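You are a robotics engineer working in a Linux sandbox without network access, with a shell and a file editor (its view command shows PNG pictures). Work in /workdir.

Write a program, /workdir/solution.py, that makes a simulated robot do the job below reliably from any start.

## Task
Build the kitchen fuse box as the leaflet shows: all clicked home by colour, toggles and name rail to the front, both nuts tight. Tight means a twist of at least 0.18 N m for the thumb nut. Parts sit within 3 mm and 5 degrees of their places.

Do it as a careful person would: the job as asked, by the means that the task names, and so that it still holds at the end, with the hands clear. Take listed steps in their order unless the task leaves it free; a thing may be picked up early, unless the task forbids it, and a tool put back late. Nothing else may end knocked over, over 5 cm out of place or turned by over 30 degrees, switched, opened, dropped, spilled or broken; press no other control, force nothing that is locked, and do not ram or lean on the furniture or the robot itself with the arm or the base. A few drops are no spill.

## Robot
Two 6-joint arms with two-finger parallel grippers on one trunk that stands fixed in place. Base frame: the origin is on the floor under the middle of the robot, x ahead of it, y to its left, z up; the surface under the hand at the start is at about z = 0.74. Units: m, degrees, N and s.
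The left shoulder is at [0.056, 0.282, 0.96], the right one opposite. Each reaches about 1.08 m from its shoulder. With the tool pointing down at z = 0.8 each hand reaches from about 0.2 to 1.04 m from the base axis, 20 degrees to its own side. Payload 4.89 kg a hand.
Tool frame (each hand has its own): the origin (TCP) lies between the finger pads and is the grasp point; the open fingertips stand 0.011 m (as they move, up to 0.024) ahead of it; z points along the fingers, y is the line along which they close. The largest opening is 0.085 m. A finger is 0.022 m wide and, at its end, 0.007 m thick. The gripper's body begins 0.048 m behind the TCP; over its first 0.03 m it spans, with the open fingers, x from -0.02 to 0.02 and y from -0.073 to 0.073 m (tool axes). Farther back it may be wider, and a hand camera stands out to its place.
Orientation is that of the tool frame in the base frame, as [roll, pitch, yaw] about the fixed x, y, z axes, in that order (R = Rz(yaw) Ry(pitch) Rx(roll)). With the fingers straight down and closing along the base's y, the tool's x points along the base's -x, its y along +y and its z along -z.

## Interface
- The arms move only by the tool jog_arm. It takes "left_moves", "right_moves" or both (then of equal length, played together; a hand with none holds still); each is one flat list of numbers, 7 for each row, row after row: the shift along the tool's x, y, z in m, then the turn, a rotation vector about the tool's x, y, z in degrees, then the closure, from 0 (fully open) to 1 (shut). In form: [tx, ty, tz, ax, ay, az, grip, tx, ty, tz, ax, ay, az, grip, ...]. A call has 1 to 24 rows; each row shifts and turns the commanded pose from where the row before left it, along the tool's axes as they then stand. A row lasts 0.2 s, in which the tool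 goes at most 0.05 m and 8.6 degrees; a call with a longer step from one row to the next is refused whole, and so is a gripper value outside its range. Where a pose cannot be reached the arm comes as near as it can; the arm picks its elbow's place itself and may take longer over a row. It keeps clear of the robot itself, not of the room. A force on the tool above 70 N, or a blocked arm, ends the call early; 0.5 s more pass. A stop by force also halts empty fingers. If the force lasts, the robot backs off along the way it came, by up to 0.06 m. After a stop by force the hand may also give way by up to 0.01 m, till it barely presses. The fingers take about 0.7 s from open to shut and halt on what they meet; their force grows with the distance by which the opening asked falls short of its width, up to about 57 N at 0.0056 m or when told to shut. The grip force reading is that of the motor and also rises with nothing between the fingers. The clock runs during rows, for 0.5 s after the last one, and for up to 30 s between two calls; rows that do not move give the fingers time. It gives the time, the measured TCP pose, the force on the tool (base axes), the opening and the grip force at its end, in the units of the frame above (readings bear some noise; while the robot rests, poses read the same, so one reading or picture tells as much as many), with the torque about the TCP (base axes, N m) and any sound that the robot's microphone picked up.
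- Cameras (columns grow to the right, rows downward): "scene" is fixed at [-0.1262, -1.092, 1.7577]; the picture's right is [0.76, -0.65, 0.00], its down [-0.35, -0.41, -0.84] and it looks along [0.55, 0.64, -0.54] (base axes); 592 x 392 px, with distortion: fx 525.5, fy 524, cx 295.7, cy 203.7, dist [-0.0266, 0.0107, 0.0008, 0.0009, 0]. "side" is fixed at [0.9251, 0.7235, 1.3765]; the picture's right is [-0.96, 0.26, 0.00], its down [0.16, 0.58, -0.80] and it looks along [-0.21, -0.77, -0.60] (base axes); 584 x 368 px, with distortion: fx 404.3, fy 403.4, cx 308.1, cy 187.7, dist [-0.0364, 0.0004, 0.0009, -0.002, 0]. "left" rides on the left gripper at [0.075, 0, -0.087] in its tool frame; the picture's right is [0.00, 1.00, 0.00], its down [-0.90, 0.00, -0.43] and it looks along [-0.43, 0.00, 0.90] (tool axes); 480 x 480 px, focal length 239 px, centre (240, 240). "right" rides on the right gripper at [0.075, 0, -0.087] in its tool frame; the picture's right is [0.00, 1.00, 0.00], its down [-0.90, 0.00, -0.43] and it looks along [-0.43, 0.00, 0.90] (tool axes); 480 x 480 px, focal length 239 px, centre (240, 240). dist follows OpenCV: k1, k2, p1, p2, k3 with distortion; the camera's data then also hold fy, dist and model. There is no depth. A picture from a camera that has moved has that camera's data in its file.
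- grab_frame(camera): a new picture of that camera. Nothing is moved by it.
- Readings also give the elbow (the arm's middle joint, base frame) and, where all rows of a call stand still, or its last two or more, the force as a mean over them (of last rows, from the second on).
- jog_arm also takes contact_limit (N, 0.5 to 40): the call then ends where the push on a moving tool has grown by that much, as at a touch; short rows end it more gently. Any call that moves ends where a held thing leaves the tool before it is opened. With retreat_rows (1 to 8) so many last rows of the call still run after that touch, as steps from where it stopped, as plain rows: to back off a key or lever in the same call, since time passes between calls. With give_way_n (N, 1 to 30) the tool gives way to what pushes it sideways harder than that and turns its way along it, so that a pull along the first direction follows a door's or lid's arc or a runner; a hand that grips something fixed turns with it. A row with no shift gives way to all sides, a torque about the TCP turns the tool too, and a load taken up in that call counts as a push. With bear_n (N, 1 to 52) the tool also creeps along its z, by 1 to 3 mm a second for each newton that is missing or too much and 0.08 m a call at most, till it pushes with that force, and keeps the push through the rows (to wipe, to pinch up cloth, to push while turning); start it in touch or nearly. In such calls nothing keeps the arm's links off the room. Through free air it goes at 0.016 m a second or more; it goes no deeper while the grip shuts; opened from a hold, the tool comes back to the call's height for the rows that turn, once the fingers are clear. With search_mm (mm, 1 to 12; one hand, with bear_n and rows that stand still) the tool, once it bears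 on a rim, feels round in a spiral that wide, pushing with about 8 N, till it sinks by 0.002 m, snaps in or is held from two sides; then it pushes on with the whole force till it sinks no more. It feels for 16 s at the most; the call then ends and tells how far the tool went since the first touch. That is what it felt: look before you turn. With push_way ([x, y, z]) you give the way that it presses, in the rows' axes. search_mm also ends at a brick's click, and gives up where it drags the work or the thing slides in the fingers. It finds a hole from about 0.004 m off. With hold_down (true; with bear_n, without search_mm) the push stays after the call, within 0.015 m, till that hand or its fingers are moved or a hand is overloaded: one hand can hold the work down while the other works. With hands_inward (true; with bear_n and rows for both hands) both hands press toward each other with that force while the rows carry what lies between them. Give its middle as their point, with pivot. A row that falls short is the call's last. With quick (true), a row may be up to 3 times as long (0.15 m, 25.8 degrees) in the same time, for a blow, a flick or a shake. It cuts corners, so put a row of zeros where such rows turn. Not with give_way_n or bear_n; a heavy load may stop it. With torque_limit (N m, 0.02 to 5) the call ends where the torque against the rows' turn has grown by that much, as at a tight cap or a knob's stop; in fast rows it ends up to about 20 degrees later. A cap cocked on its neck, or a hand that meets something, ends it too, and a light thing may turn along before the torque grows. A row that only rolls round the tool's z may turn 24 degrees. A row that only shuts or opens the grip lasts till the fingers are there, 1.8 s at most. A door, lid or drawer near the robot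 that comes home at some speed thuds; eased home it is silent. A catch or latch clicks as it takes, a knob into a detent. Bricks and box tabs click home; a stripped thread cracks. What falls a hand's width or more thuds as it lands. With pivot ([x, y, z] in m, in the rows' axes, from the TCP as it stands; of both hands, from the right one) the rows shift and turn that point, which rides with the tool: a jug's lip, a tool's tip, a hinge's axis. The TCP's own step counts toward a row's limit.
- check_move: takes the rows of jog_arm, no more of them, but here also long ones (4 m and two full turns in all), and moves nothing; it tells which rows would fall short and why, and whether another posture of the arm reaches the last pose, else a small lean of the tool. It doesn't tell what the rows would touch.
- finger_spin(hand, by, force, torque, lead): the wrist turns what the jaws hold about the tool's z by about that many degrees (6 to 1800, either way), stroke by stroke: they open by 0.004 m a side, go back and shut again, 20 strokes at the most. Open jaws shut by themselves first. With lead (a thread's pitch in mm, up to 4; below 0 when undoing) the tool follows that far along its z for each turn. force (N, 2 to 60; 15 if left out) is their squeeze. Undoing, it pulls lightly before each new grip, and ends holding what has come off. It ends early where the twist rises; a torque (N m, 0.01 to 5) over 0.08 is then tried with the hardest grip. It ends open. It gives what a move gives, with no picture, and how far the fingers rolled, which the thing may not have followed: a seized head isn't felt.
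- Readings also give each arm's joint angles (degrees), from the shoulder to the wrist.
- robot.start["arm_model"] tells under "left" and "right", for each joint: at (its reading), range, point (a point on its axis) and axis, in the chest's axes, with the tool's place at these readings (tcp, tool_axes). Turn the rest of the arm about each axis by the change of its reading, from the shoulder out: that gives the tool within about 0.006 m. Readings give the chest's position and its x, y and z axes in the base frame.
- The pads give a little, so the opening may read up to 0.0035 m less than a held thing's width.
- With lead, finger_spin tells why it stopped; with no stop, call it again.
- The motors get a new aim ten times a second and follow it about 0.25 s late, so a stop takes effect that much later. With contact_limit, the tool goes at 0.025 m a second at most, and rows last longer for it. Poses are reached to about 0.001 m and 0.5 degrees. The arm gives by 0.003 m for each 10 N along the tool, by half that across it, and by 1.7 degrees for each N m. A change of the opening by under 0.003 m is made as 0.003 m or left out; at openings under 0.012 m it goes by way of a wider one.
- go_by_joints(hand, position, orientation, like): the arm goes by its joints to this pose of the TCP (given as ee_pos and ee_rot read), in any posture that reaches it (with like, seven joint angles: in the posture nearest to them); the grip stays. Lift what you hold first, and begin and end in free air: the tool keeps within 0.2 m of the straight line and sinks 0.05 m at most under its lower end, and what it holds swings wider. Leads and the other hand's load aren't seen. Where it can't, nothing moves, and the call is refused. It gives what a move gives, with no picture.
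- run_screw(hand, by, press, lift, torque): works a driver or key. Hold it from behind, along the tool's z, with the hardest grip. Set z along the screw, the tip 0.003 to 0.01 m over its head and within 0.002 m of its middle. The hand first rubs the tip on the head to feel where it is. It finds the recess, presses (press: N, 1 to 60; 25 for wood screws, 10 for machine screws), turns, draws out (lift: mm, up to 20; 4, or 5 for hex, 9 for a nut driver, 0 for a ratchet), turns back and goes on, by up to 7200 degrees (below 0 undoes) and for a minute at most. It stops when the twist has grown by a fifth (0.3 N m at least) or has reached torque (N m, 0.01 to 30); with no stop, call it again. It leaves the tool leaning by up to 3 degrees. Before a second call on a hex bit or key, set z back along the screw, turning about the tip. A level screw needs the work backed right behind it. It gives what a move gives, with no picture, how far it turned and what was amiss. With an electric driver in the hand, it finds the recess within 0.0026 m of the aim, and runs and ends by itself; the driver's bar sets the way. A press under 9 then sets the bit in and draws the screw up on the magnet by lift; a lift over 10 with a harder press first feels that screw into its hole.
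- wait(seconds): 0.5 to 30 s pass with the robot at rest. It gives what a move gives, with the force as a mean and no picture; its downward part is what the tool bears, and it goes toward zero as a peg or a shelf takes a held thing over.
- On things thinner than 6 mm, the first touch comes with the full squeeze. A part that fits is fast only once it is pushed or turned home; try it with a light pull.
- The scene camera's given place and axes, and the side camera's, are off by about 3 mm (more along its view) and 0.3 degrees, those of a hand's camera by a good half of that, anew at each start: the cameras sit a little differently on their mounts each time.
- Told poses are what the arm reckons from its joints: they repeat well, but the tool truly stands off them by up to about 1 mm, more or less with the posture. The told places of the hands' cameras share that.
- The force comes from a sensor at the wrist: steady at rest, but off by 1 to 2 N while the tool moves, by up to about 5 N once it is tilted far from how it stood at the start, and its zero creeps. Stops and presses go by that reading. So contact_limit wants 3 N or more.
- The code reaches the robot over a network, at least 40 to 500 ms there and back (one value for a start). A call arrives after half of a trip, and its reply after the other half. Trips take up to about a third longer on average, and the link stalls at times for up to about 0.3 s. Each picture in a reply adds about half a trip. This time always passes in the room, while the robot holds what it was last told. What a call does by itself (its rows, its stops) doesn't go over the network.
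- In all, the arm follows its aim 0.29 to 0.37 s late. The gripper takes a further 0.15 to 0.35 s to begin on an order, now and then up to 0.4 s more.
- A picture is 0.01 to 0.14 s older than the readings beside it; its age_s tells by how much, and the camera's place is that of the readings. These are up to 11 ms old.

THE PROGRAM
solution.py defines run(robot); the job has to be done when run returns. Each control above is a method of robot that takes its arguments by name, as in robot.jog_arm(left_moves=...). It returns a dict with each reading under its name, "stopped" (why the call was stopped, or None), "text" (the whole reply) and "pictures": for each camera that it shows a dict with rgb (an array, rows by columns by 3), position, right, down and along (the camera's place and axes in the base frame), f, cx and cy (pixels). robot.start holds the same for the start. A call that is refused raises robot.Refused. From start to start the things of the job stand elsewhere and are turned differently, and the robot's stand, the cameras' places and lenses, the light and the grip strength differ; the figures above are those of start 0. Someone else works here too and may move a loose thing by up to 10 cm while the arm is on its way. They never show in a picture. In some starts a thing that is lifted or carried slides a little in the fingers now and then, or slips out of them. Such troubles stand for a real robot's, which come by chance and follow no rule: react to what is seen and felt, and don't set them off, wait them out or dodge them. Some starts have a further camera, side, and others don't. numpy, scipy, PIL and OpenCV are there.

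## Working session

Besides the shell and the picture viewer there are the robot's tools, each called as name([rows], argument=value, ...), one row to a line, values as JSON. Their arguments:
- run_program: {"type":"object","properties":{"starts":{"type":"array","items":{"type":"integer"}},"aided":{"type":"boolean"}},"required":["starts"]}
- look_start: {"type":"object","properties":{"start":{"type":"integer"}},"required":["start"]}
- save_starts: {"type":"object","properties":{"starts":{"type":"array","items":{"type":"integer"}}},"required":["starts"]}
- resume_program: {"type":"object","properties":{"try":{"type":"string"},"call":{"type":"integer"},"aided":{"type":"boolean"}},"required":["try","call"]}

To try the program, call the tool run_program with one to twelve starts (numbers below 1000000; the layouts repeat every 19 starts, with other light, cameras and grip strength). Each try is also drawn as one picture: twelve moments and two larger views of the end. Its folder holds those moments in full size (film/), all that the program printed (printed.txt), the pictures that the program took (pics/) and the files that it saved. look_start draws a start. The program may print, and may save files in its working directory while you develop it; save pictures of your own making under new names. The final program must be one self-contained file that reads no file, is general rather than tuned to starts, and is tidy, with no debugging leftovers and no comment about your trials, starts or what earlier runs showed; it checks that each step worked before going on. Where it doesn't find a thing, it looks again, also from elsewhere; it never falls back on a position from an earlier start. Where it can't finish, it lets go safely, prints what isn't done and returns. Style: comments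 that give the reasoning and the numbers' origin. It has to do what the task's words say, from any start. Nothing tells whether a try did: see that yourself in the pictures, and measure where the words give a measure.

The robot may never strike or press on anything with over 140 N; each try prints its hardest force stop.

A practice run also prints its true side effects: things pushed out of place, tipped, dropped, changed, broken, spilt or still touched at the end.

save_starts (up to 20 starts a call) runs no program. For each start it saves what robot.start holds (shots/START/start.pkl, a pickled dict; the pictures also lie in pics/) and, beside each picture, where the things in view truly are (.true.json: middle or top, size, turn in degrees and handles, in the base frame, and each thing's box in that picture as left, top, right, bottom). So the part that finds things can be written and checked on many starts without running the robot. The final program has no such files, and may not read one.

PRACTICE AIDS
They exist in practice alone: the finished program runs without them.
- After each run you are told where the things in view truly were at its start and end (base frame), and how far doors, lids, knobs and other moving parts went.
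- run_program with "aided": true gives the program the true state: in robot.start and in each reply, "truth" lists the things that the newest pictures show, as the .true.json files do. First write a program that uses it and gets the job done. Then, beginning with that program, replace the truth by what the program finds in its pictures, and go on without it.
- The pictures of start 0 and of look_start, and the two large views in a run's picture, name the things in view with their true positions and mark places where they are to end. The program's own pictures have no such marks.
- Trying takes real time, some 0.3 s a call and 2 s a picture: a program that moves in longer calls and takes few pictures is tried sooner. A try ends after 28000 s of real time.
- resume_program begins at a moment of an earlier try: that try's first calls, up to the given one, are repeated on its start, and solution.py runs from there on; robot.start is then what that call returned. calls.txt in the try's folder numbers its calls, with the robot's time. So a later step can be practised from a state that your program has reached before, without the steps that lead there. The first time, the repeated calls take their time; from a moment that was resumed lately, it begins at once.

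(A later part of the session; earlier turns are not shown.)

```bash
cd /workdir; cat src/a_geom.py src/b_parts.py
```

```text
import collections
import contextlib
import dataclasses
import functools
import itertools

import cv2
import numpy as np
from scipy import sparse
from scipy.sparse.csgraph import dijkstra
from scipy.spatial import ConvexHull
from scipy.spatial.transform import Rotation

# Lengths are mm and angles degrees throughout; only the robot's own calls are in m. A pose is a 4 x 4 matrix.
X, Y, Z = np.eye(3)


# ---------------------------------------------------------------------------------------------------- poses

def turn(vector):
    """The rotation matrix of a rotation vector in degrees."""
    return cv2.Rodrigues(np.radians(np.asarray(vector, float)))[0]


def turn_of(rotation):
    """The rotation vector, in degrees, of a rotation matrix."""
    return np.degrees(Rotation.from_matrix(rotation[:3, :3]).as_rotvec())


def pose(place=(0, 0, 0), rotation=None):
    result = np.eye(4)
    result[:3, 3] = place
    if rotation is not None:
        result[:3, :3] = rotation
    return result


def inverse(frame):
    return pose(-frame[:3, :3].T @ frame[:3, 3], frame[:3, :3].T)


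def apply(frame, points):
    return np.asarray(points, float) @ frame[:3, :3].T + frame[:3, 3]


def shifted(frame, by):
    return pose(frame[:3, 3] + by, frame[:3, :3])


def turned(frame, vector, about):
    """The frame turned by a rotation vector (world axes) about a point."""
    rotation = turn(vector)
    return pose(about + rotation @ (frame[:3, 3] - about), rotation @ frame[:3, :3])


def apart(a, b):
    """The distance and the angle between two poses."""
    cosine = (np.trace(a[:3, :3].T @ b[:3, :3]) - 1) / 2
    return np.linalg.norm(a[:3, 3] - b[:3, 3]), np.degrees(np.arccos(np.clip(cosine, -1, 1)))


def unit(vector):
    return np.asarray(vector, float) / (np.linalg.norm(vector, axis=-1, keepdims=True) + 1e-12)


# ---------------------------------------------------------------------------------------------------- shapes

def box(xs, ys, zs, colour):
    return np.array(list(itertools.product(xs, ys, zs)), float), colour


def prism(xs, outline, colour):
    """A convex outline in y and z, drawn out along x."""
    return np.array([(x, y, z) for x in xs for y, z in outline], float), colour


def cylinder(x, y, radius, zs, colour, sides=20):
    angles = (np.arange(sides) + 0.5) * 2 * np.pi / sides
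    return np.array([(x + radius * np.cos(a), y + radius * np.sin(a), z) for z in zs for a in angles]), colour


def both(span):
    """A span and its mirror image."""
    return [tuple(span), (-span[1], -span[0])]


class Shape:
    """A rigid thing as a union of coloured convex solids, with what ray casting and edge fitting need of it."""

    def __init__(self, solids, spacing=3.0):
        planes, self.first, edges = [], [], []
        self.first_corner = np.cumsum([0] + [len(corners) for corners, _ in solids[:-1]])
        for (corners, _), offset in zip(solids, self.first_corner):
            hull = ConvexHull(corners)
            self.first.append(sum(map(len, planes)))
            planes.append(hull.equations[np.unique(hull.equations.round(4) + 0.0, axis=0, return_index=True)[1]])
            for i, (triangle, neighbours) in enumerate(zip(hull.simplices, hull.neighbors)):
                for k, j in enumerate(neighbours):
                    if i < j and hull.equations[i, :3] @ hull.equations[j, :3] < 0.9999:
                        edges.append(np.delete(triangle, k) + offset)
        self.solid_of = np.repeat(np.arange(len(solids)), [len(p) for p in planes])
        self.normals, self.offsets = np.vstack(planes)[:, :3], np.vstack(planes)[:, 3]
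        self.colours = np.array([COLOURS[colour] for _, colour in solids], float)
        self.names = np.array([colour for _, colour in solids])
        self.corners = np.vstack([corners for corners, _ in solids])
        self.low, self.high = self.corners.min(0), self.corners.max(0)
        self.middle, self.radius = (self.low + self.high) / 2, np.linalg.norm(self.high - self.low) / 2
        # Points along the edges, without those that lie buried in another solid or come twice.
        ends, shares = [], []
        for a, b in edges:
            count = int(np.linalg.norm(self.corners[b] - self.corners[a]) / spacing + 0.4)
            ends += [(a, b)] * count
            shares += list((np.arange(count) + 0.5) / max(count, 1))
        ends, shares = np.array(ends), np.array(shares)[:, None]
        points = self.corners[ends[:, 0]] * (1 - shares) + self.corners[ends[:, 1]] * shares
        keep = np.unique(points.round(1) + 0.0, axis=0, return_index=True)[1]
        keep = np.sort(keep[self.distance(points[keep]) > -0.05])
        self.ends, self.shares, self.edge_points = ends[keep], shares[keep], points[keep]
        self.edge_ways = unit(self.corners[self.ends[:, 1]] - self.corners[self.ends[:, 0]])

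    def distance(self, points):
        """How far the points are outside (never overrated); below zero inside."""
        return np.maximum.reduceat(points @ self.normals.T + self.offsets, self.first, axis=1).min(1)

    def cast(self, origin, ways):
        """For rays from one origin: how far each goes to its first hit (inf for none) and which face that is."""
        slope = ways @ self.normals.T
        slope[np.abs(slope) < 1e-9] = 1e-9
        reach = -(self.normals @ origin + self.offsets) / slope
        entries = np.where(slope < 0, reach, -np.inf)
        enter = np.maximum.reduceat(entries, self.first, axis=1)
        leave = np.minimum.reduceat(np.where(slope > 0, reach, np.inf), self.first, axis=1)
        enter[(enter > leave) | (enter < 0)] = np.inf
        solid = enter.argmin(1)
        return enter.min(1), np.where(self.solid_of == solid[:, None], entries, -np.inf).argmax(1)


# ---------------------------------------------------------------------------------------------------- the kit
# All sizes were measured by fitting these solids to close pictures taken from many sides. The box's frame has its
# origin on the mat under the middle of the base, x along the rail (to the right, seen from the front), y to the
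# back and z up. Each part's frame has the same axes when the part is home, and its origin under the part's middle.

# What the cameras show for each material in middling light, on a face that looks up.
COLOURS = dict(white=(198, 200, 202), plate=(180, 184, 187), wall=(186, 188, 188), cover=(195, 196, 192),
               wood=(142, 127, 104), steel=(148, 154, 160), dark=(94, 98, 104), black=(50, 51, 53), mat=(64, 92, 76),
               table=(150, 160, 155), blue=(60, 103, 178), green=(64, 126, 72), yellow=(218, 179, 49),
               red=(164, 67, 64), grey=(119, 124, 132), orange=(205, 116, 56), brass=(135, 115, 62), screw=(66, 64, 64),
               sheen=(70, 70, 74), hole=(30, 32, 32))
ROW = ["yellow", "blue", "blue", "grey", "grey", "red"]  # the breakers after the leakage switch, as on the leaflet
PITCH = 18  # of the breakers on the rail
PLATE = 25.5  # the top of the base's plate, on which bars, breakers and cover sit
TABLE = -10.7  # the table's top
MAT = 740 - TABLE  # the top of the wiring board in the robot's frame, from the table's height as the task gives it
STUD_X, STUD_TOP, COVER_TOP = 100, 98.5, PLATE + 61


def base_solids():
    solids = [box((-130, 130), (-90, 90), (0, 17), "wood"), box((-117.6, 117.6), (-77.6, 77.6), (17, PLATE), "plate"),
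              box((-73, 73), (-17.5, 17.5), (PLATE, 32.2), "steel")]
    print_depth = (PLATE - 1, PLATE + 0.1)
    for side, colour in ((-1, "blue"), (1, "green")):
        solids += [box((side * 73, side * 79.7), (-21.8, 21.8), (PLATE, 45.3), "dark"),
                   cylinder(side * STUD_X, 0, 8, (PLATE, 83), "plate", 12),
                   cylinder(side * STUD_X, 0, 3, (83, STUD_TOP), "steel", 8),
                   box((side * 30, side * 60), (55, 63), print_depth, colour)]
        # A bar's holder: two U-shaped walls, 3 thick and 6 high.
        solids += [box(np.add(xs, side * 45), (48.5, 69.5), (PLATE, 31.4), "wall") for xs in both((35.5, 38.5))]
        solids += [box(np.add(xs, side * 45), np.add(ys, 59), (PLATE, 31.4), "wall")
                   for xs in both((12.2, 35.5)) for ys in both((7.5, 10.5))]
    solids.append(box((-71.7, -36.7), (-71.4, -60.6), print_depth, "white"))
    for i, colour in enumerate(ROW):
        solids.append(box(np.add((-35.7, -18.7), i * PITCH), (-71.4, -60.6), print_depth, colour))
    return solids


def device_solids(half, colour):
    """A breaker or the leakage switch: two feet, a body with the busbar's slot in front, a nose, toggle and screws."""
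    xs, nose = (-half, half), half - 0.5
    solids = [box((1 - half, half - 1), ys, (0, 6.5), "white") for ys in both((18.1, 41.1))]
    solids += [box(xs, ys, (32, 43.8), "white") for ys in ((-41.1, -34.8), (-31.3, -22.5), (22.5, 41.1))]
    solids += [cylinder(x, 32, 3.2, (43, 44), "black", 8) for x in ((0,) if half < 10 else (-9, 9))]
    return solids + [box(xs, (-41.1, 41.1), (6.5, 32), "white"), box((-nose, nose), (-22.5, 22.5), (32, 65.8), colour),
                     box((3 - nose, nose - 3), (-15.5, -8.5), (65.8, 72), "black")]


def cover_solids():
    """A lid with a window, two square holes and the name rail, on four walls."""
    lid = (58, 61)
    solids = [box((-118, 118), ys, lid, "cover") for ys in both((23.7, 78))]
    solids += [box(xs, ys, lid, "cover") for xs in both((73, 118)) for ys in both((4.2, 23.7))]
    solids += [box(xs, (-4.2, 4.2), lid, "cover") for xs in both((73, 95.7)) + both((104.1, 118))]
    solids += [box(xs, (-78, 78), (0, lid[0]), "cover") for xs in both((115.5, 118))]
    solids += [box((-115.5, 115.5), ys, (0, lid[0]), "cover") for ys in both((75.5, 78))]
    return solids + [box((-73, 73), (-51.8, -36), (61, 72.8), "dark"),
                     box((-71, 71), (-49.5, -38.3), (72, 72.9), "white")]


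class Kind:
    """A kind of part.

    shape: its looks. plain: the same without details too small to show their colour. bulk: its outer form, for
    collisions. centre: its centre of mass, roughly. zones: where it can be pinched, as (axis of the pinch, low corner,
    high corner); it is put home by the first. twins: the turns that leave it looking and working the same. entry: the
    way into its place, as offsets from there. caught: from this height over its place on, its sides are guided.
    """

    def __init__(self, name, solids, bulk, centre, zones, twins=(), entry=(), caught=0):
        self.name, self.solids, self.centre, self.zones = name, solids, np.array(centre, float), zones
        self.entry, self.caught = np.array(entry, float), caught
        self.shape = Shape(solids)
        self.plain = Shape([solid for solid in solids if solid[1] != "screw"])
        self.bulk = Shape(bulk or solids, spacing=7)
        self.twins = [np.eye(4)] + [turned(np.eye(4), vector, self.shape.middle) for vector in twins]
        self.round = name == "thumb nut"
        self.rests = self.find_rests()

    def standing(self, down):
        """The pose in which one of its directions points down, its centre is over the origin and its foot at z = 0."""
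        axis = np.cross(down, -Z)
        frame = pose(rotation=turn(180 * Y if down[2] > 0.999999 else unit(axis) * np.degrees(np.arctan2(np.linalg.norm(axis), -down[2]))))
        return shifted(frame, (*-apply(frame, self.centre)[:2], -apply(frame, self.bulk.corners)[:, 2].min()))

    def among(self, down, frames, angle):
        """Whether, its twins considered, a direction is that near to the one which points down in any of the poses."""
        return any(-frame[2, :3] @ twin[:3, :3] @ down > np.cos(np.radians(angle)) for twin in self.twins for frame in frames)

    def find_rests(self):
        """The poses in which it can lie on a level top: upright first, then the steadiest."""
        hull, rests = ConvexHull(self.bulk.corners), []
        for down in hull.equations[np.unique(hull.equations.round(4) + 0.0, axis=0, return_index=True)[1], :3]:
            rest, upright = self.standing(down), down[2] < -0.999999
            corners = apply(rest, self.bulk.corners)
            footing = -ConvexHull(corners[corners[:, 2] < 0.01, :2]).equations[:, 2].max()
            tipping = np.degrees(np.arctan2(footing, apply(rest, self.centre)[2]))
            if (tipping > 9 or upright) and not self.among(down, [other for _, other in rests], 1):
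                rests.append((1000 if upright else tipping, rest))
        return [rest for _, rest in sorted(rests, key=lambda item: -item[0])]

    def stances(self):
        """Its rests, then the ways in which it may lean on something: a golden spiral of directions, 14 degrees apart."""
        stances = list(self.rests)
        for i, z in enumerate(np.linspace(-0.995, 0.995, 210)):
            down = turn(137.5 * i * Z) @ (np.sqrt(1 - z * z), 0, z)
            if not self.among(down, stances, 9):
                stances.append(self.standing(down))
        return stances


def device(name, half, colour):
    xs = (-half, half)
    bulk = [box(xs, (-41, 41), (0, 44), "white"), box(xs, (-22.5, 22.5), (44, 66), colour),
            box((3.2 - half, half - 3.2), (-15.4, -8.6), (66, 72.5), "black")]
    zones = [(1, (-half, -22.5, 44), (half, 22.5, 66)), (0, (-half, -30, 8), (half, 41, 44)),
             (0, (-half, -22.5, 25), (half, 22.5, 66)), (2, (-half, 23, 0), (half, 41, 44)),
             (2, (-half, -41, 0), (half, -23, 44))]
    # It comes from the front, over the rail's end stops and 4 mm off its left neighbour, and only then closes that gap.
    return Kind(name, device_solids(half, colour), bulk, (0, 0, 30), zones, entry=[(4, -98, 25), (4, 0, 25), (0, 0, 23)], caught=4.5)


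def bar(name, colour):
    """A holder with rounded edges, which make it look a little smaller, under a brass strip with seven screws."""
    solids = [box((-34.7, 34.7), (-6.8, 6.8), (0.2, 17.8), colour), box((-31.9, 31.9), (-3.9, 3.9), (17.8, 22), "brass")]
    solids += [box((x - 2.1, x + 2.1), (-2.1, 2.1), (21.9, 22.1), "screw") for x in 8.6 * np.arange(-3, 4)]
    bulk = [box((-35, 35), (-7, 7), (0, 18), colour), box((-32, 32), (-4, 4), (18, 22), "brass")]
    zones = [(1, (-35, -7, 0), (35, 7, 18)), (0, (-35, -7, 0), (35, 7, 18)), (2, (-32, -4, 0), (32, 4, 22))]
    return Kind(name, solids, bulk, (0, 0, 10.5), zones, [180 * Z], entry=[(0, 0, 32), (0, 0, 13)], caught=4)


SWITCH = device("earth leakage switch", 17.5, "white")
BREAKERS = {colour: device(colour + " breaker", 8.5, colour) for colour in dict.fromkeys(ROW)}
NEUTRAL_BAR, EARTH_BAR = bar("neutral bar", "blue"), bar("earth bar", "green")
BUSBAR = Kind("busbar", [box((-71.3, 71.3), (-13, 13), (8, 11.8), "orange"), box((-71.3, 71.3), (-13, -6.1), (11.8, 21), "orange"),
                         box((-68, 68), (8.1, 9.9), (0, 8), "brass")], None, (0, -2, 11),
              [(1, (-71, -13, 12), (71, -6, 21)), (1, (-71, -13, 8), (71, 13, 12)), (2, (-71, -13, 8), (71, -6, 21))],
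              entry=[(0, -14, 30), (0, 0, 15)], caught=6)
BUSBAR.rests[0] = pose(12.5 * Z)  # upright, it hangs by its flange in a slotted rest
COVER = Kind("cover", cover_solids(), None, (0, -2, 42), [(1, (-73, -52, 61), (73, -36, 73))],
             entry=[(0, 0, 92), (0, 0, 23)], caught=6)
# A nut is turned by its upper half, so that the fingers pass over the breakers beside it. Its flat faces catch the light.
NUT = Kind("thumb nut", [cylinder(0, 0, 13.5, (0.05, 13.95), "black", 24), cylinder(0, 0, 13.49, (0, 14), "sheen", 24),
                         cylinder(0, 0, 3.2, (-0.1, 14.1), "hole", 8)], [cylinder(0, 0, 13.6, (0, 14), "black", 12)],
           (0, 0, 7), [(1, (-6, -13.5, 6.5), (6, 13.5, 14)), (1, (-6, -13.5, 0), (6, 13.5, 14))],
           [180 * Y, *np.outer(range(30, 360, 30), Z)], entry=[(0, 0, 27), (0, 0, 18)], caught=8.5)
BASE = Kind("base", base_solids(), None, (0, 0, 15), [])

# The leaflet's steps in their order, each with the part's place in the box's frame.
STEPS = [(NEUTRAL_BAR, (-45, 59, PLATE)), (EARTH_BAR, (45, 59, PLATE)), (SWITCH, (-54, 0, PLATE)),
         *[(BREAKERS[colour], (-27 + i * PITCH, 0, PLATE)) for i, colour in enumerate(ROW)],
         (BUSBAR, (0, -42, PLATE + 36)), (COVER, (0, 0, PLATE)),
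         (NUT, (-STUD_X, 0, COVER_TOP)), (NUT, (STUD_X, 0, COVER_TOP))]

# The workplace, in the box's frame: table, wiring board with the busbar's slotted rest, and the bench to the right.
FURNITURE = [box((-410, 410), (-390, 700), (-50, TABLE), "table"), box((-399.5, 399.5), (-140, 199.5), (TABLE, 0), "mat"),
             box((-390, -240), (-83, -71.3), (0, 20.7), "wood"), box((-390, -240), (-68.7, -62), (0, 20.7), "wood")]
BENCH = [box((428, 1200), (-138, 700), (124, 160), "steel"), box((440, 1200), (-120, 700), (-700, 124), "wall"),
         box((520, 1200), (-100, 700), (160, 215), "wall")]
# The leaflet leans back by 30 degrees; this wedge holds all of the space behind the board where it may stand.
LEAFLET = [prism((-270, 270), [(214, TABLE), (372, 262), (560, 262), (560, TABLE)], "cover")]
WORKPLACE = Shape(FURNITURE + BENCH, spacing=40)
```

```bash
cd /workdir; cat src/c_arm.py src/d_motion.py
```

```text
# ---------------------------------------------------------------------------------------------------- the arms
# Link lengths are those of robot.start["arm_model"]. The left arm is the mirror image of the right one.

SHOULDER = np.array([60.0, -420.0, 960.0])
UPPER_ARM, FOREARM, SIDE_STEP, WRIST_LINK, TOOL_LENGTH = 425.0, 392.0, 134.0, 100.0, 242.1
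# The joints' ranges, narrowed to keep the arm off the other one (first joint) and the hand off the forearm (fifth),
# and a reserve for corrections. The elbow's is large because near full stretch a millimetre takes several degrees.
JOINT_LOW, JOINT_HIGH = np.array([-100, -60, 4, -60, 15, -174]), np.array([62, 108, 160, 250, 143, 174])
RESERVE = np.array([2, 2, 9, 3, 3, 4])
OPEN = 85.0
DOWN = turn(180 * Y)  # fingers down, camera toward the robot
# The camera in the tool's frame; its axes are the picture's right, the picture's down and the way it looks.
CAMERA = pose((75, 0, -87), Rotation.from_matrix([[0, -0.9023, -0.4311], [1, 0, 0], [0, -0.4311, 0.9023]]).as_matrix())


def mirror(side):
    return np.array([1.0, 1.0 if side == "right" else -1.0, 1.0])


def dot(a, b):
    return np.einsum("...i,...i", a, b)


def joints_for(side, tools):
    """The joint angles for one or many tool poses, elbow up. Where the arm is too short, they are those at full stretch."""
    x, z, place = (tools[..., :3, k] * mirror(side) for k in (0, 2, 3))
    wrist = place - TOOL_LENGTH * z - SHOULDER
    swing = np.arctan2(wrist[..., 1], wrist[..., 0]) - np.arcsin(SIDE_STEP / np.maximum(np.hypot(wrist[..., 0], wrist[..., 1]), SIDE_STEP))
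    outward = np.stack([np.cos(swing), np.sin(swing), 0 * swing], -1)
    across = np.cross(Z, outward)
    link = unit(np.cross(z, across))
    far, high = dot(wrist - WRIST_LINK * link, outward), (wrist - WRIST_LINK * link)[..., 2]
    elbow = np.arccos(np.clip((far ** 2 + high ** 2 - UPPER_ARM ** 2 - FOREARM ** 2) / (2 * UPPER_ARM * FOREARM), -1, 1))
    lift = np.arctan2(far, high) - np.arctan2(FOREARM * np.sin(elbow), UPPER_ARM + FOREARM * np.cos(elbow))
    nod = lift + elbow + np.arctan2(link[..., 2], dot(link, outward))
    roll = np.arctan2(dot(np.cross(x, link), z), -dot(link, x))
    return np.degrees(np.stack([swing, lift, elbow, nod, np.arccos(np.clip(dot(z, across), -1, 1)), roll], -1))


def in_range(joints, reserves=1.0):
    return ((joints >= JOINT_LOW + reserves * RESERVE) & (joints <= JOINT_HIGH - reserves * RESERVE)).all(-1)


def reachable(side, tools, reserves=1.0):
    """Whether the joints are in range for tool poses, and the wrist is clear of the trunk."""
    return in_range(joints_for(side, tools), reserves) & (tools[..., 0, 3] - TOOL_LENGTH * tools[..., 0, 2] > 270 + 30 * min(reserves, 1))


def posture(side, joints):
    """For joint angles: the tool's pose, and balls (centre, radius) that cover the arm's links."""
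    swing, lift, elbow, nod, lean, roll = np.radians(joints)
    outward = np.array([np.cos(swing), np.sin(swing), 0])
    across = np.array([-outward[1], outward[0], 0])
    knee = SHOULDER + UPPER_ARM * (np.sin(lift) * outward + np.cos(lift) * Z)
    first = knee + FOREARM * (np.sin(lift + elbow) * outward + np.cos(lift + elbow) * Z)
    rise = nod - lift - elbow
    link = np.cos(rise) * outward + np.sin(rise) * Z
    z = np.cos(lean) * across + np.sin(lean) * (np.sin(rise) * outward - np.cos(rise) * Z)
    x = -np.cos(roll) * link - np.sin(roll) * np.cross(z, link)
    second = first + SIDE_STEP * across + WRIST_LINK * link
    rods = [(SHOULDER + 138 * across, knee + 138 * across, 62, 7), (knee, knee + 138 * across, 62, 3),
            (knee, first + 0.03 * (first - knee), 61, 14), (first, first + 127 * across, 42, 7),
            (second - 112 * link, second + 10 * link, 42, 7), (second - 20 * z, second + 70 * z, 44, 6)]
    balls = np.vstack([np.c_[np.linspace(a, b, count) * mirror(side), np.full(count, r)] for a, b, r, count in rods])
    x, z = x * mirror(side), z * mirror(side)
    return pose((second + TOOL_LENGTH * z * mirror(side)) * mirror(side), np.stack([x, np.cross(z, x), z], 1)), balls


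def reach_of_tips(opening):
    """How far the fingertips stand ahead of the TCP: they swing on links 57.5 long, from 11 when open to 24."""
    return np.sqrt(57.5 ** 2 - (opening / 2 - 5.5) ** 2) - 33


def hand_solids(opening):
    """The hand in the tool's frame, as measured in pictures of it; the fingers come first."""
    tip, inner = reach_of_tips(opening), opening / 2
    fingers, links = [], []
    for s in (-1, 1):
        fingers += [box((-11, 11), (s * inner, s * (inner + 7.2)), (tip - 37.5, tip), "black"),
                    prism((-8, 8), [(s * (inner + y), tip - z) for y, z in ((7, 7), (11.5, 11), (13, 38), (7, 38))], "black")]
        knuckle, outer = np.array([inner + 7.7, tip - 47]), np.array([inner + 25.7, tip - 53.5])
        for half, rod in ((19.5, [knuckle, (13.2, -80)]), (13, [knuckle, outer, (inner + 22, -92), (30, -88)])):
            outline = [(s * (y + dy), z + dz) for y, z in rod for dy, dz in ((7.5, 3), (3, 7.5), (-3, 7.5), (-7.5, 3), (0, -7))]
            links.append(prism((-half, half), outline, "black"))
    return fingers + links + [
        box((-20, 20), (-26, 26), (-90, -48), "black"), cylinder(0, 0, 40.5, (-175, -84), "black", 12),
        box((-57, -34), (-19, 19), (-126, -84), "black"), box((-47, -38), (-7, 7), (-175, -150), "black")]


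CAMERA_BODY = [(np.array([(x, y, z) for y in (-17, 17) for x, z in ((62, -93), (88, -79), (100, -106), (74, -123))], float), "black"),
               box((36, 74), (-8, 8), (-134, -106), "black")]


def skin(solids, spacing):
    """Points about that far apart all over the outside of some solids, their corners included."""
    corners, cloud = np.vstack([corners for corners, _ in solids]), []
    for points, _ in solids:
        for a, b, c in points[ConvexHull(points).simplices]:
            count = int(max(np.linalg.norm([b - a, c - b, a - c], axis=1)) / spacing * 2) + 1
            u, v = np.nonzero(np.add.outer(np.arange(count + 1), np.arange(count + 1)) <= count)
            cloud.append(a + np.outer(u / count, b - a) + np.outer(v / count, c - a))
    cloud = np.vstack([corners] + cloud)
    keep = np.unique(np.round(cloud / spacing), axis=0, return_index=True)[1]
    cloud = np.unique(np.vstack([corners, cloud[keep]]).round(2), axis=0)
    return cloud[Shape(solids, spacing=50).distance(cloud) > -0.1]


@functools.lru_cache(maxsize=None)
def hand_points(opening):
    """Points all over the hand, closest together on the fingers, for collision tests. The opening is in whole mm."""
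    solids = hand_solids(opening)
    return np.vstack([skin(solids[:4], 6), skin(solids[4:] + CAMERA_BODY, 17)])


class Obstacles:
    """Convex solids in the robot's frame, for asking how near points come to any of them."""

    def __init__(self, placed):
        self.planes, low, high = [], [], []
        for shape, frame in placed:
            normals = shape.normals @ frame[:3, :3].T
            self.planes += np.split(np.c_[normals, shape.offsets - normals @ frame[:3, 3]], shape.first[1:])
            corners = apply(frame, shape.corners)
            low.append(np.minimum.reduceat(corners, shape.first_corner))
            high.append(np.maximum.reduceat(corners, shape.first_corner))
        self.low, self.high = np.vstack(low), np.vstack(high)

    def clearance(self, points, radii=0.0, enough=25.0):
        """The least distance of points (or balls) from the solids, or enough if it is more than that."""
        reach = enough + np.reshape(radii, (-1, 1))
        near = np.flatnonzero(((self.low < (points + reach).max(0)) & (self.high > (points - reach).min(0))).all(1))
        if not len(near):
            return enough
        planes = np.vstack([self.planes[i] for i in near])
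        first = np.cumsum([0] + [len(self.planes[i]) for i in near[:-1]])
        distances = np.maximum.reduceat(planes[:, :3] @ points.T + planes[:, 3:], first)
        return min(enough, (distances.min(0) - radii).min())

    def tops(self, grid, margin):
        """For a grid of x and y: the height of the highest solid there, each solid grown by a margin."""
        tops = np.full(grid.shape[:2], -1e3)
        for planes, low, high in zip(self.planes, self.low, self.high):
            within = ((grid >= low[:2] - margin) & (grid <= high[:2] + margin)).all(-1)
            lack, upward = margin - grid[within] @ planes[:, :2].T - planes[:, 3], planes[:, 2] > 0.01
            top = np.minimum((lack[:, upward] / planes[upward, 2]).min(1), high[2] + margin)
            tops[within] = np.where((np.outer(top, planes[:, 2]) <= lack + 0.01).all(1), np.maximum(tops[within], top), tops[within])
        return tops


# ---------------------------------------------------------------------------------------------------- moving

ROW_LENGTH, ROW_TURN = 47.0, 8.3  # a little under what a row allows


class Trouble(Exception):
    """Something went otherwise than planned; it calls for a new look and another try."""


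class Changed(Trouble):
    """Things are not as they were seen; the plan itself was not at fault."""


class GiveUp(Exception):
    """The job cannot be finished."""


def between(a, b, step):
    """The poses for rows of at most that length on the straight way from a to b, b included."""
    vector = turn_of(b[:3, :3] @ a[:3, :3].T)
    count = int(max(apart(a, b)[0] / step, np.linalg.norm(vector) / ROW_TURN)) + 1
    return [pose(a[:3, 3] + s * (b[:3, 3] - a[:3, 3]), turn(s * vector) @ a[:3, :3]) for s in np.arange(1, count + 1) / count]


def by_joints(side, start, goal, length, angle):
    """Postures on the way on which all joints turn evenly, at most that far apart; goal included, start not."""
    first, last = joints_for(side, start), joints_for(side, goal)
    distance, turning = apart(start, goal)
    count = int(max(distance / length, turning / angle, np.abs(last - first).max() / angle / 1.5)) + 1
    while True:
        postures = [posture(side, first + (last - first) * s) for s in np.arange(count + 1) / count]
        steps = np.array([apart(a[0], b[0]) for a, b in zip(postures, postures[1:])]).max(0) / (length, angle)
        if steps.max() <= 1:
            return postures[1:]
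        count = int(count * steps.max()) + 1


def raised(side, tool, points, level):
    """The tool lifted till all its points are above a level, and drawn in if the arm is too short up there."""
    tool = shifted(tool, max(0, level - apply(tool, points)[:, 2].min()) * Z)
    for _ in range(12):
        if in_range(joints_for(side, tool), 0.5):
            return tool
        tool = shifted(tool, 15 * unit((SHOULDER * mirror(side) - tool[:3, 3]) * (1, 1, 0)))
    return None


def room_at(obstacles, tool, balls, points, enough=25.0):
    """The free room round the hand's points and the arm's links; the links, being less well known, need 5 more."""
    return min(obstacles.clearance(apply(tool, points), enough=enough), obstacles.clearance(balls[:, :3], balls[:, 3] + 5, enough))


def route(side, start, goal, points, obstacles):
    """The lowest direct way from one pose to another that keeps clear of things, as a pose for each row.

    Fast rows cut corners, so 16 mm of room are asked for, except close to an end that has less itself.
    """
    ends = [(end, room_at(obstacles, *posture(side, joints_for(side, end)), points)) for end in (start, goal)]
    best, best_lack = None, np.inf
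    for height in (-100, 70, 125, 190, 290):
        stops = [start] + [raised(side, end, points, MAT + height) for end in (start, goal)] + [goal]
        if any(stop is None for stop in stops):
            continue
        legs, lack = [(a, b) for a, b in zip(stops, stops[1:]) if max(apart(a, b)) > 0.01], 0
        for tool, balls in itertools.chain.from_iterable(by_joints(side, a, b, 22, 8) for a, b in legs):
            wanted = min(16, *(room - 1 + 0.12 * apart(end, tool)[0] for end, room in ends))
            lack = max(lack, wanted - room_at(obstacles, tool, balls, points))
            if lack >= best_lack:
                break
        if lack < best_lack:
            best, best_lack = legs, lack
        if lack <= 0:
            break
    if best_lack > 8:
        raise Trouble("there is no free way for the %s hand" % side)
    # A still row at each corner lets the arm catch up.
    return [tool for a, b in best for tool in [tool for tool, _ in by_joints(side, a, b, ROW_LENGTH, ROW_TURN)] + [b]] or [goal]


class Chart:
    """The table from above, for carrying a part the way on which a fall would do least harm: low over bare ground
    and away from the edges. Places are those of the part's centre, on a grid of 10 mm in the box's frame.
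    """

    SIDES, BELOW = 13, 20  # the room that is kept; a part may slide down by 10 mm unnoticed
    RIM = 50  # the heights are charted every 5 mm, and this many steps farther out for the hand
    LOW, SIZE = np.array([-410, -390]), np.array([83, 62])

    def __init__(self, side, site, obstacles, points, centre):
        self.side, self.site, self.points, self.centre = side, site, points - centre, centre
        fine = self.LOW + 5 * (np.indices(2 * (self.SIZE + self.RIM)).transpose(1, 2, 0) - self.RIM)
        self.tops = obstacles.tops(fine @ site[:2, :2].T + site[:2, 3], self.SIDES) + self.BELOW - self.SIDES
        self.cells = self.LOW + 10 * np.indices(self.SIZE).transpose(1, 2, 0)
        x, y = self.cells.transpose(2, 0, 1)
        self.edge = np.maximum(0, 1 - np.minimum(410 - np.abs(x), np.minimum(y + 390, 240 - y)) / 90)

    def tools(self, places, heights, rotation):
        tools = np.tile(pose(-rotation @ self.centre, rotation), (*np.shape(heights), 1, 1))
        tools[..., :2, 3] += places @ self.site[:2, :2].T + self.site[:2, 3]
        tools[..., 2, 3] += heights
        return tools

    def layer(self, rotations):
        """For the hand in all of some orientations: the least height at each cell, and the risk of being there."""
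        points = np.vstack([self.points @ (self.site[:3, :3].T @ rotation).T for rotation in rotations])
        points = points[np.argsort(points[:, 2])]
        steps, lowest = np.unique(np.round(points[:, :2] / 5).clip(-self.RIM, self.RIM).astype(int) + self.RIM, axis=0, return_index=True)
        heights = np.full(self.SIZE, MAT + TABLE + self.BELOW - points[0, 2])
        for (i, j), z in zip(steps, points[lowest, 2]):
            np.maximum(heights, self.tops[i:i + 2 * self.SIZE[0]:2, j:j + 2 * self.SIZE[1]:2] - z, out=heights)
        risks = 1 + np.maximum(0, heights + points[0, 2] - MAT - self.BELOW) / 15 + 6 * self.edge
        for rotation in rotations:
            risks[~reachable(self.side, self.tools(self.cells, heights, rotation), 0.6)] = 1e4
        return heights, risks

    def along(self, grid, places):
        return grid[tuple(np.round((places - self.LOW) / 10).clip(0, self.SIZE - 1).astype(int).T)]

    def spread(self, tool):
        """All ways from a pose in its own orientation: the sum of the risk to each cell, and the way to a cell."""
        heights, risks = self.layer([tool[:3, :3]])
        first, index = apply(inverse(self.site) @ tool, self.centre)[:2], np.arange(risks.size).reshape(risks.shape)
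        pairs = [(index[1:], index[:-1], 10), (index[:, 1:], index[:, :-1], 10), (index[1:, 1:], index[:-1, :-1], 14), (index[1:, :-1], index[:-1, 1:], 14)]
        a, b, length = np.hstack([(a.ravel(), b.ravel(), np.full(a.size, length)) for a, b, length in pairs])
        graph = sparse.csr_matrix((length * (risks.flat[a] + risks.flat[b]) / 2, (a, b)), shape=(risks.size,) * 2)
        sums, parents = dijkstra(graph, False, self.along(index, first), True)

        def way_to(cell, last_height):
            chain = [cell]
            while parents[chain[0]] >= 0:
                chain.insert(0, parents[chain[0]])
            places, corners = np.vstack([first, self.cells.reshape(-1, 2)[chain]]), [0]
            spent = np.r_[0, sums[chain]]
            while corners[-1] < len(chain):  # the longest straight stretch that is about as safe
                i = corners[-1]
                corners.append(next(j for j in range(len(chain), i, -1) if j == i + 1 or self.along(risks, np.linspace(places[i], places[j], 150)).mean()
                                    * np.linalg.norm(places[j] - places[i]) < 1.02 * (spent[j] - spent[i]) + 8))
            legs = [np.linspace(a, b, int(np.linalg.norm(b - a) / 27) + 2) for a, b in zip(places[corners], places[corners[1:]])]
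            rows = np.vstack(legs)  # each corner comes twice, which makes a still row
            needs = np.array([self.along(heights, np.linspace(a, b, 6)).max() for a, b in zip(rows, rows[1:])])
            needs = np.maximum(np.r_[apply(tool, self.centre)[2], needs], np.r_[needs, last_height])
            covered = np.r_[0, np.cumsum(np.linalg.norm(np.diff(rows, axis=0), axis=1))]
            return list(self.tools(rows, (needs - 1.3 * np.abs(covered - covered[:, None])).max(1), tool[:3, :3]))

        return sums, way_to

    def way(self, start, goal):
        """The poses from one pose to another, with the turn between them made where it is safest."""
        rotations = [start[:3, :3]] + [tool[:3, :3] for tool, _ in by_joints(self.side, start, goal, 1e4, ROW_TURN - 1)]
        heights, risks = self.layer(rotations)
        (before, way_there), (after, way_back) = self.spread(start), self.spread(goal)
        cell = (before + after + 27 * len(rotations) * risks.ravel()).argmin()
        there, back = way_there(cell, heights.flat[cell]), way_back(cell, heights.flat[cell])
        ends = [apply(way[-1], self.centre)[2] for way in (there, back)]
        turning = [self.tools(self.cells.reshape(-1, 2)[cell], z, rotation) for z, rotation in zip(np.linspace(*ends, len(rotations)), rotations)]
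        stops = [start] + there + turning + back[::-1] + [goal, goal]
        return [tool for a, b in zip(stops, stops[1:]) for tool in between(a, b, ROW_LENGTH)]


class Arm:
    """One arm and its latest readings. Moves start from the measured pose, so that errors do not add up."""

    def __init__(self, robot, side):
        self.robot, self.side = robot, side
        self.closure = 0.0  # as last ordered
        self.mount = CAMERA  # the camera's true place in the tool's frame
        self.load, self.hold, self.width = None, None, 0  # the part in the fingers, its pose in the tool's frame, its width
        self.heard = ""
        self.read(robot.start)

    def read(self, reply):
        rotation = Rotation.from_euler("xyz", reply[self.side + "_ee_rot"], degrees=True).as_matrix()
        self.locate(pose(np.multiply(reply[self.side + "_ee_pos"], 1000), rotation))
        self.force = np.array(reply.get(self.side + "_mean force", reply[self.side + "_contact_force"]), float)
        self.torque = np.array(reply[self.side + "_moment"], float)
        self.opening, self.time = 1000 * reply[self.side + "_opening"], reply["t"]
        self.heard += "".join(line for line in reply["text"].splitlines() if line.startswith("heard"))

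    def locate(self, tool):
        self.tool = tool
        if self.load is not None:
            self.load.frame = tool @ self.hold

    def clicked(self):
        return "snap" in self.heard or "click" in self.heard

    def points(self):
        """Points all over the hand and its load, in the tool's frame."""
        points = hand_points(round(self.opening))
        return points if self.load is None else np.vstack([points, apply(self.hold, self.load.kind.bulk.edge_points)])

    def send(self, rows, **options):
        """Plays rows of shift, turn and closure. Returns why they ended early, or None."""
        rows = np.array(rows, float) / (1000, 1000, 1000, 1, 1, 1, 1)
        for i in range(0, len(rows), 24):
            reply = self.robot.jog_arm(**{self.side + "_moves": rows[i:i + 24].ravel().tolist()}, **options)
            self.read(reply)
            if self.load is not None and self.opening < self.width - 4:
                name, self.load = self.load.kind.name, None
                raise Changed("the %s has left the fingers" % name)
            if "out of reach" in reply["text"]:
                log('   REACH', [l for l in reply["text"].splitlines() if "reach" in l], joints_for(self.side, self.tool))  #D
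                raise Trouble("the %s hand has fallen short" % self.side)
            if "blocked" in (reply["stopped"] or ""):
                raise Trouble("the %s arm has met something" % self.side)
            if reply["stopped"]:
                return reply["stopped"]
        return None

    def follow(self, path, **options):
        """Goes through poses that lie a row apart at most."""
        steps = [inverse(a) @ b for a, b in zip([self.tool] + path, path)]
        return self.send([[*step[:3, 3], *turn_of(step), self.closure] for step in steps], **options)

    def line(self, goal, step=ROW_LENGTH, **options):
        return self.follow(between(self.tool, goal, step), **options)

    def shift(self, by, step=6, **options):
        """Moves the commanded pose, which under load runs ahead of the measured one."""
        count = int(np.linalg.norm(by) / step) + 1
        return self.send([[*(self.tool[:3, :3].T @ by / count), 0, 0, 0, self.closure]] * count, **options)

    def rest(self, **options):
        """Stands still for two rows, which gives the force as a mean."""
        return self.send([[0, 0, 0, 0, 0, 0, self.closure]] * 2, **options)

    def set_opening(self, opening):
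        self.closure = float(np.clip(1 - opening / OPEN, 0, 1))
        self.send([[0, 0, 0, 0, 0, 0, self.closure]])

    def travel(self, goal, obstacles, site, opening=None):
        """Goes to a pose through free air; empty fingers take up their new opening on the way."""
        points, path = self.points(), None
        if self.load is not None:
            path = Chart(self.side, site, obstacles, points, apply(self.hold, self.load.kind.centre)).way(self.tool, goal)
            links = (posture(self.side, joints)[1] for joints in joints_for(self.side, np.array(path)))
            if not reachable(self.side, np.array(path), 0.2).all() or any(obstacles.clearance(balls[:, :3], balls[:, 3]) < 6 for balls in links):
                path = None
            log('   carry', path and (len(path), round(max(apply(t @ self.hold, self.load.kind.bulk.corners)[:, 2].min() for t in path) - MAT)))  #D
        elif opening is not None:
            points, self.closure = np.vstack([points, hand_points(round(opening))]), 1 - opening / OPEN
        stopped = self.follow(path or route(self.side, self.tool, goal, points, obstacles))
        if stopped:
            raise Trouble("the %s hand was stopped on its way: %s" % (self.side, stopped))


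def leaning(leans, headings, rolls):
    """Tool orientations: fingers down, rolled, then leant toward each heading."""
    return np.array([turn(lean * (turn(heading * Z) @ X)) @ turn(roll * Z) @ DOWN
                     for lean in leans for heading in (headings if lean else [0]) for roll in rolls])


VIEWS = leaning((0, 12, 24, 36, 48), range(0, 360, 45), range(0, 360, 30))


def effort(arm, joints):
    """How much the arm has to move to get to these joint angles, in degrees of the slowest joint."""
    return np.abs(joints - joints_for(arm.side, arm.tool)).max(-1)


def view_of(arm, obstacles, target, distance, way=-Z):
    """A pose, with its cost, in which the camera sees a point clear of the fingers and about along a way.

    What the hand leaves free of the picture is wider than high, so its width should lie along the board.
    """
    tools = np.tile(np.eye(4), (len(VIEWS), 1, 1))
    tools[:, :3, :3] = VIEWS
    sights = VIEWS @ turn(-9 * Y) @ Z  # toward the middle of what the hand leaves free
    tools[:, :3, 3] = target - distance * sights - VIEWS @ CAMERA[:3, 3]
    joints = joints_for(arm.side, tools)
    costs = 6 * np.degrees(np.arccos(np.clip(sights @ way, -1, 1))) + 260 * np.abs(VIEWS[:, 0, 1]) + effort(arm, joints)
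    costs[~reachable(arm.side, tools, 2)] = np.inf
    for i in np.argsort(costs)[:60]:
        if costs[i] < np.inf and room_at(obstacles, *posture(arm.side, joints[i]), hand_points(round(OPEN))) > 20:
            return costs[i], tools[i]
    return np.inf, None
```

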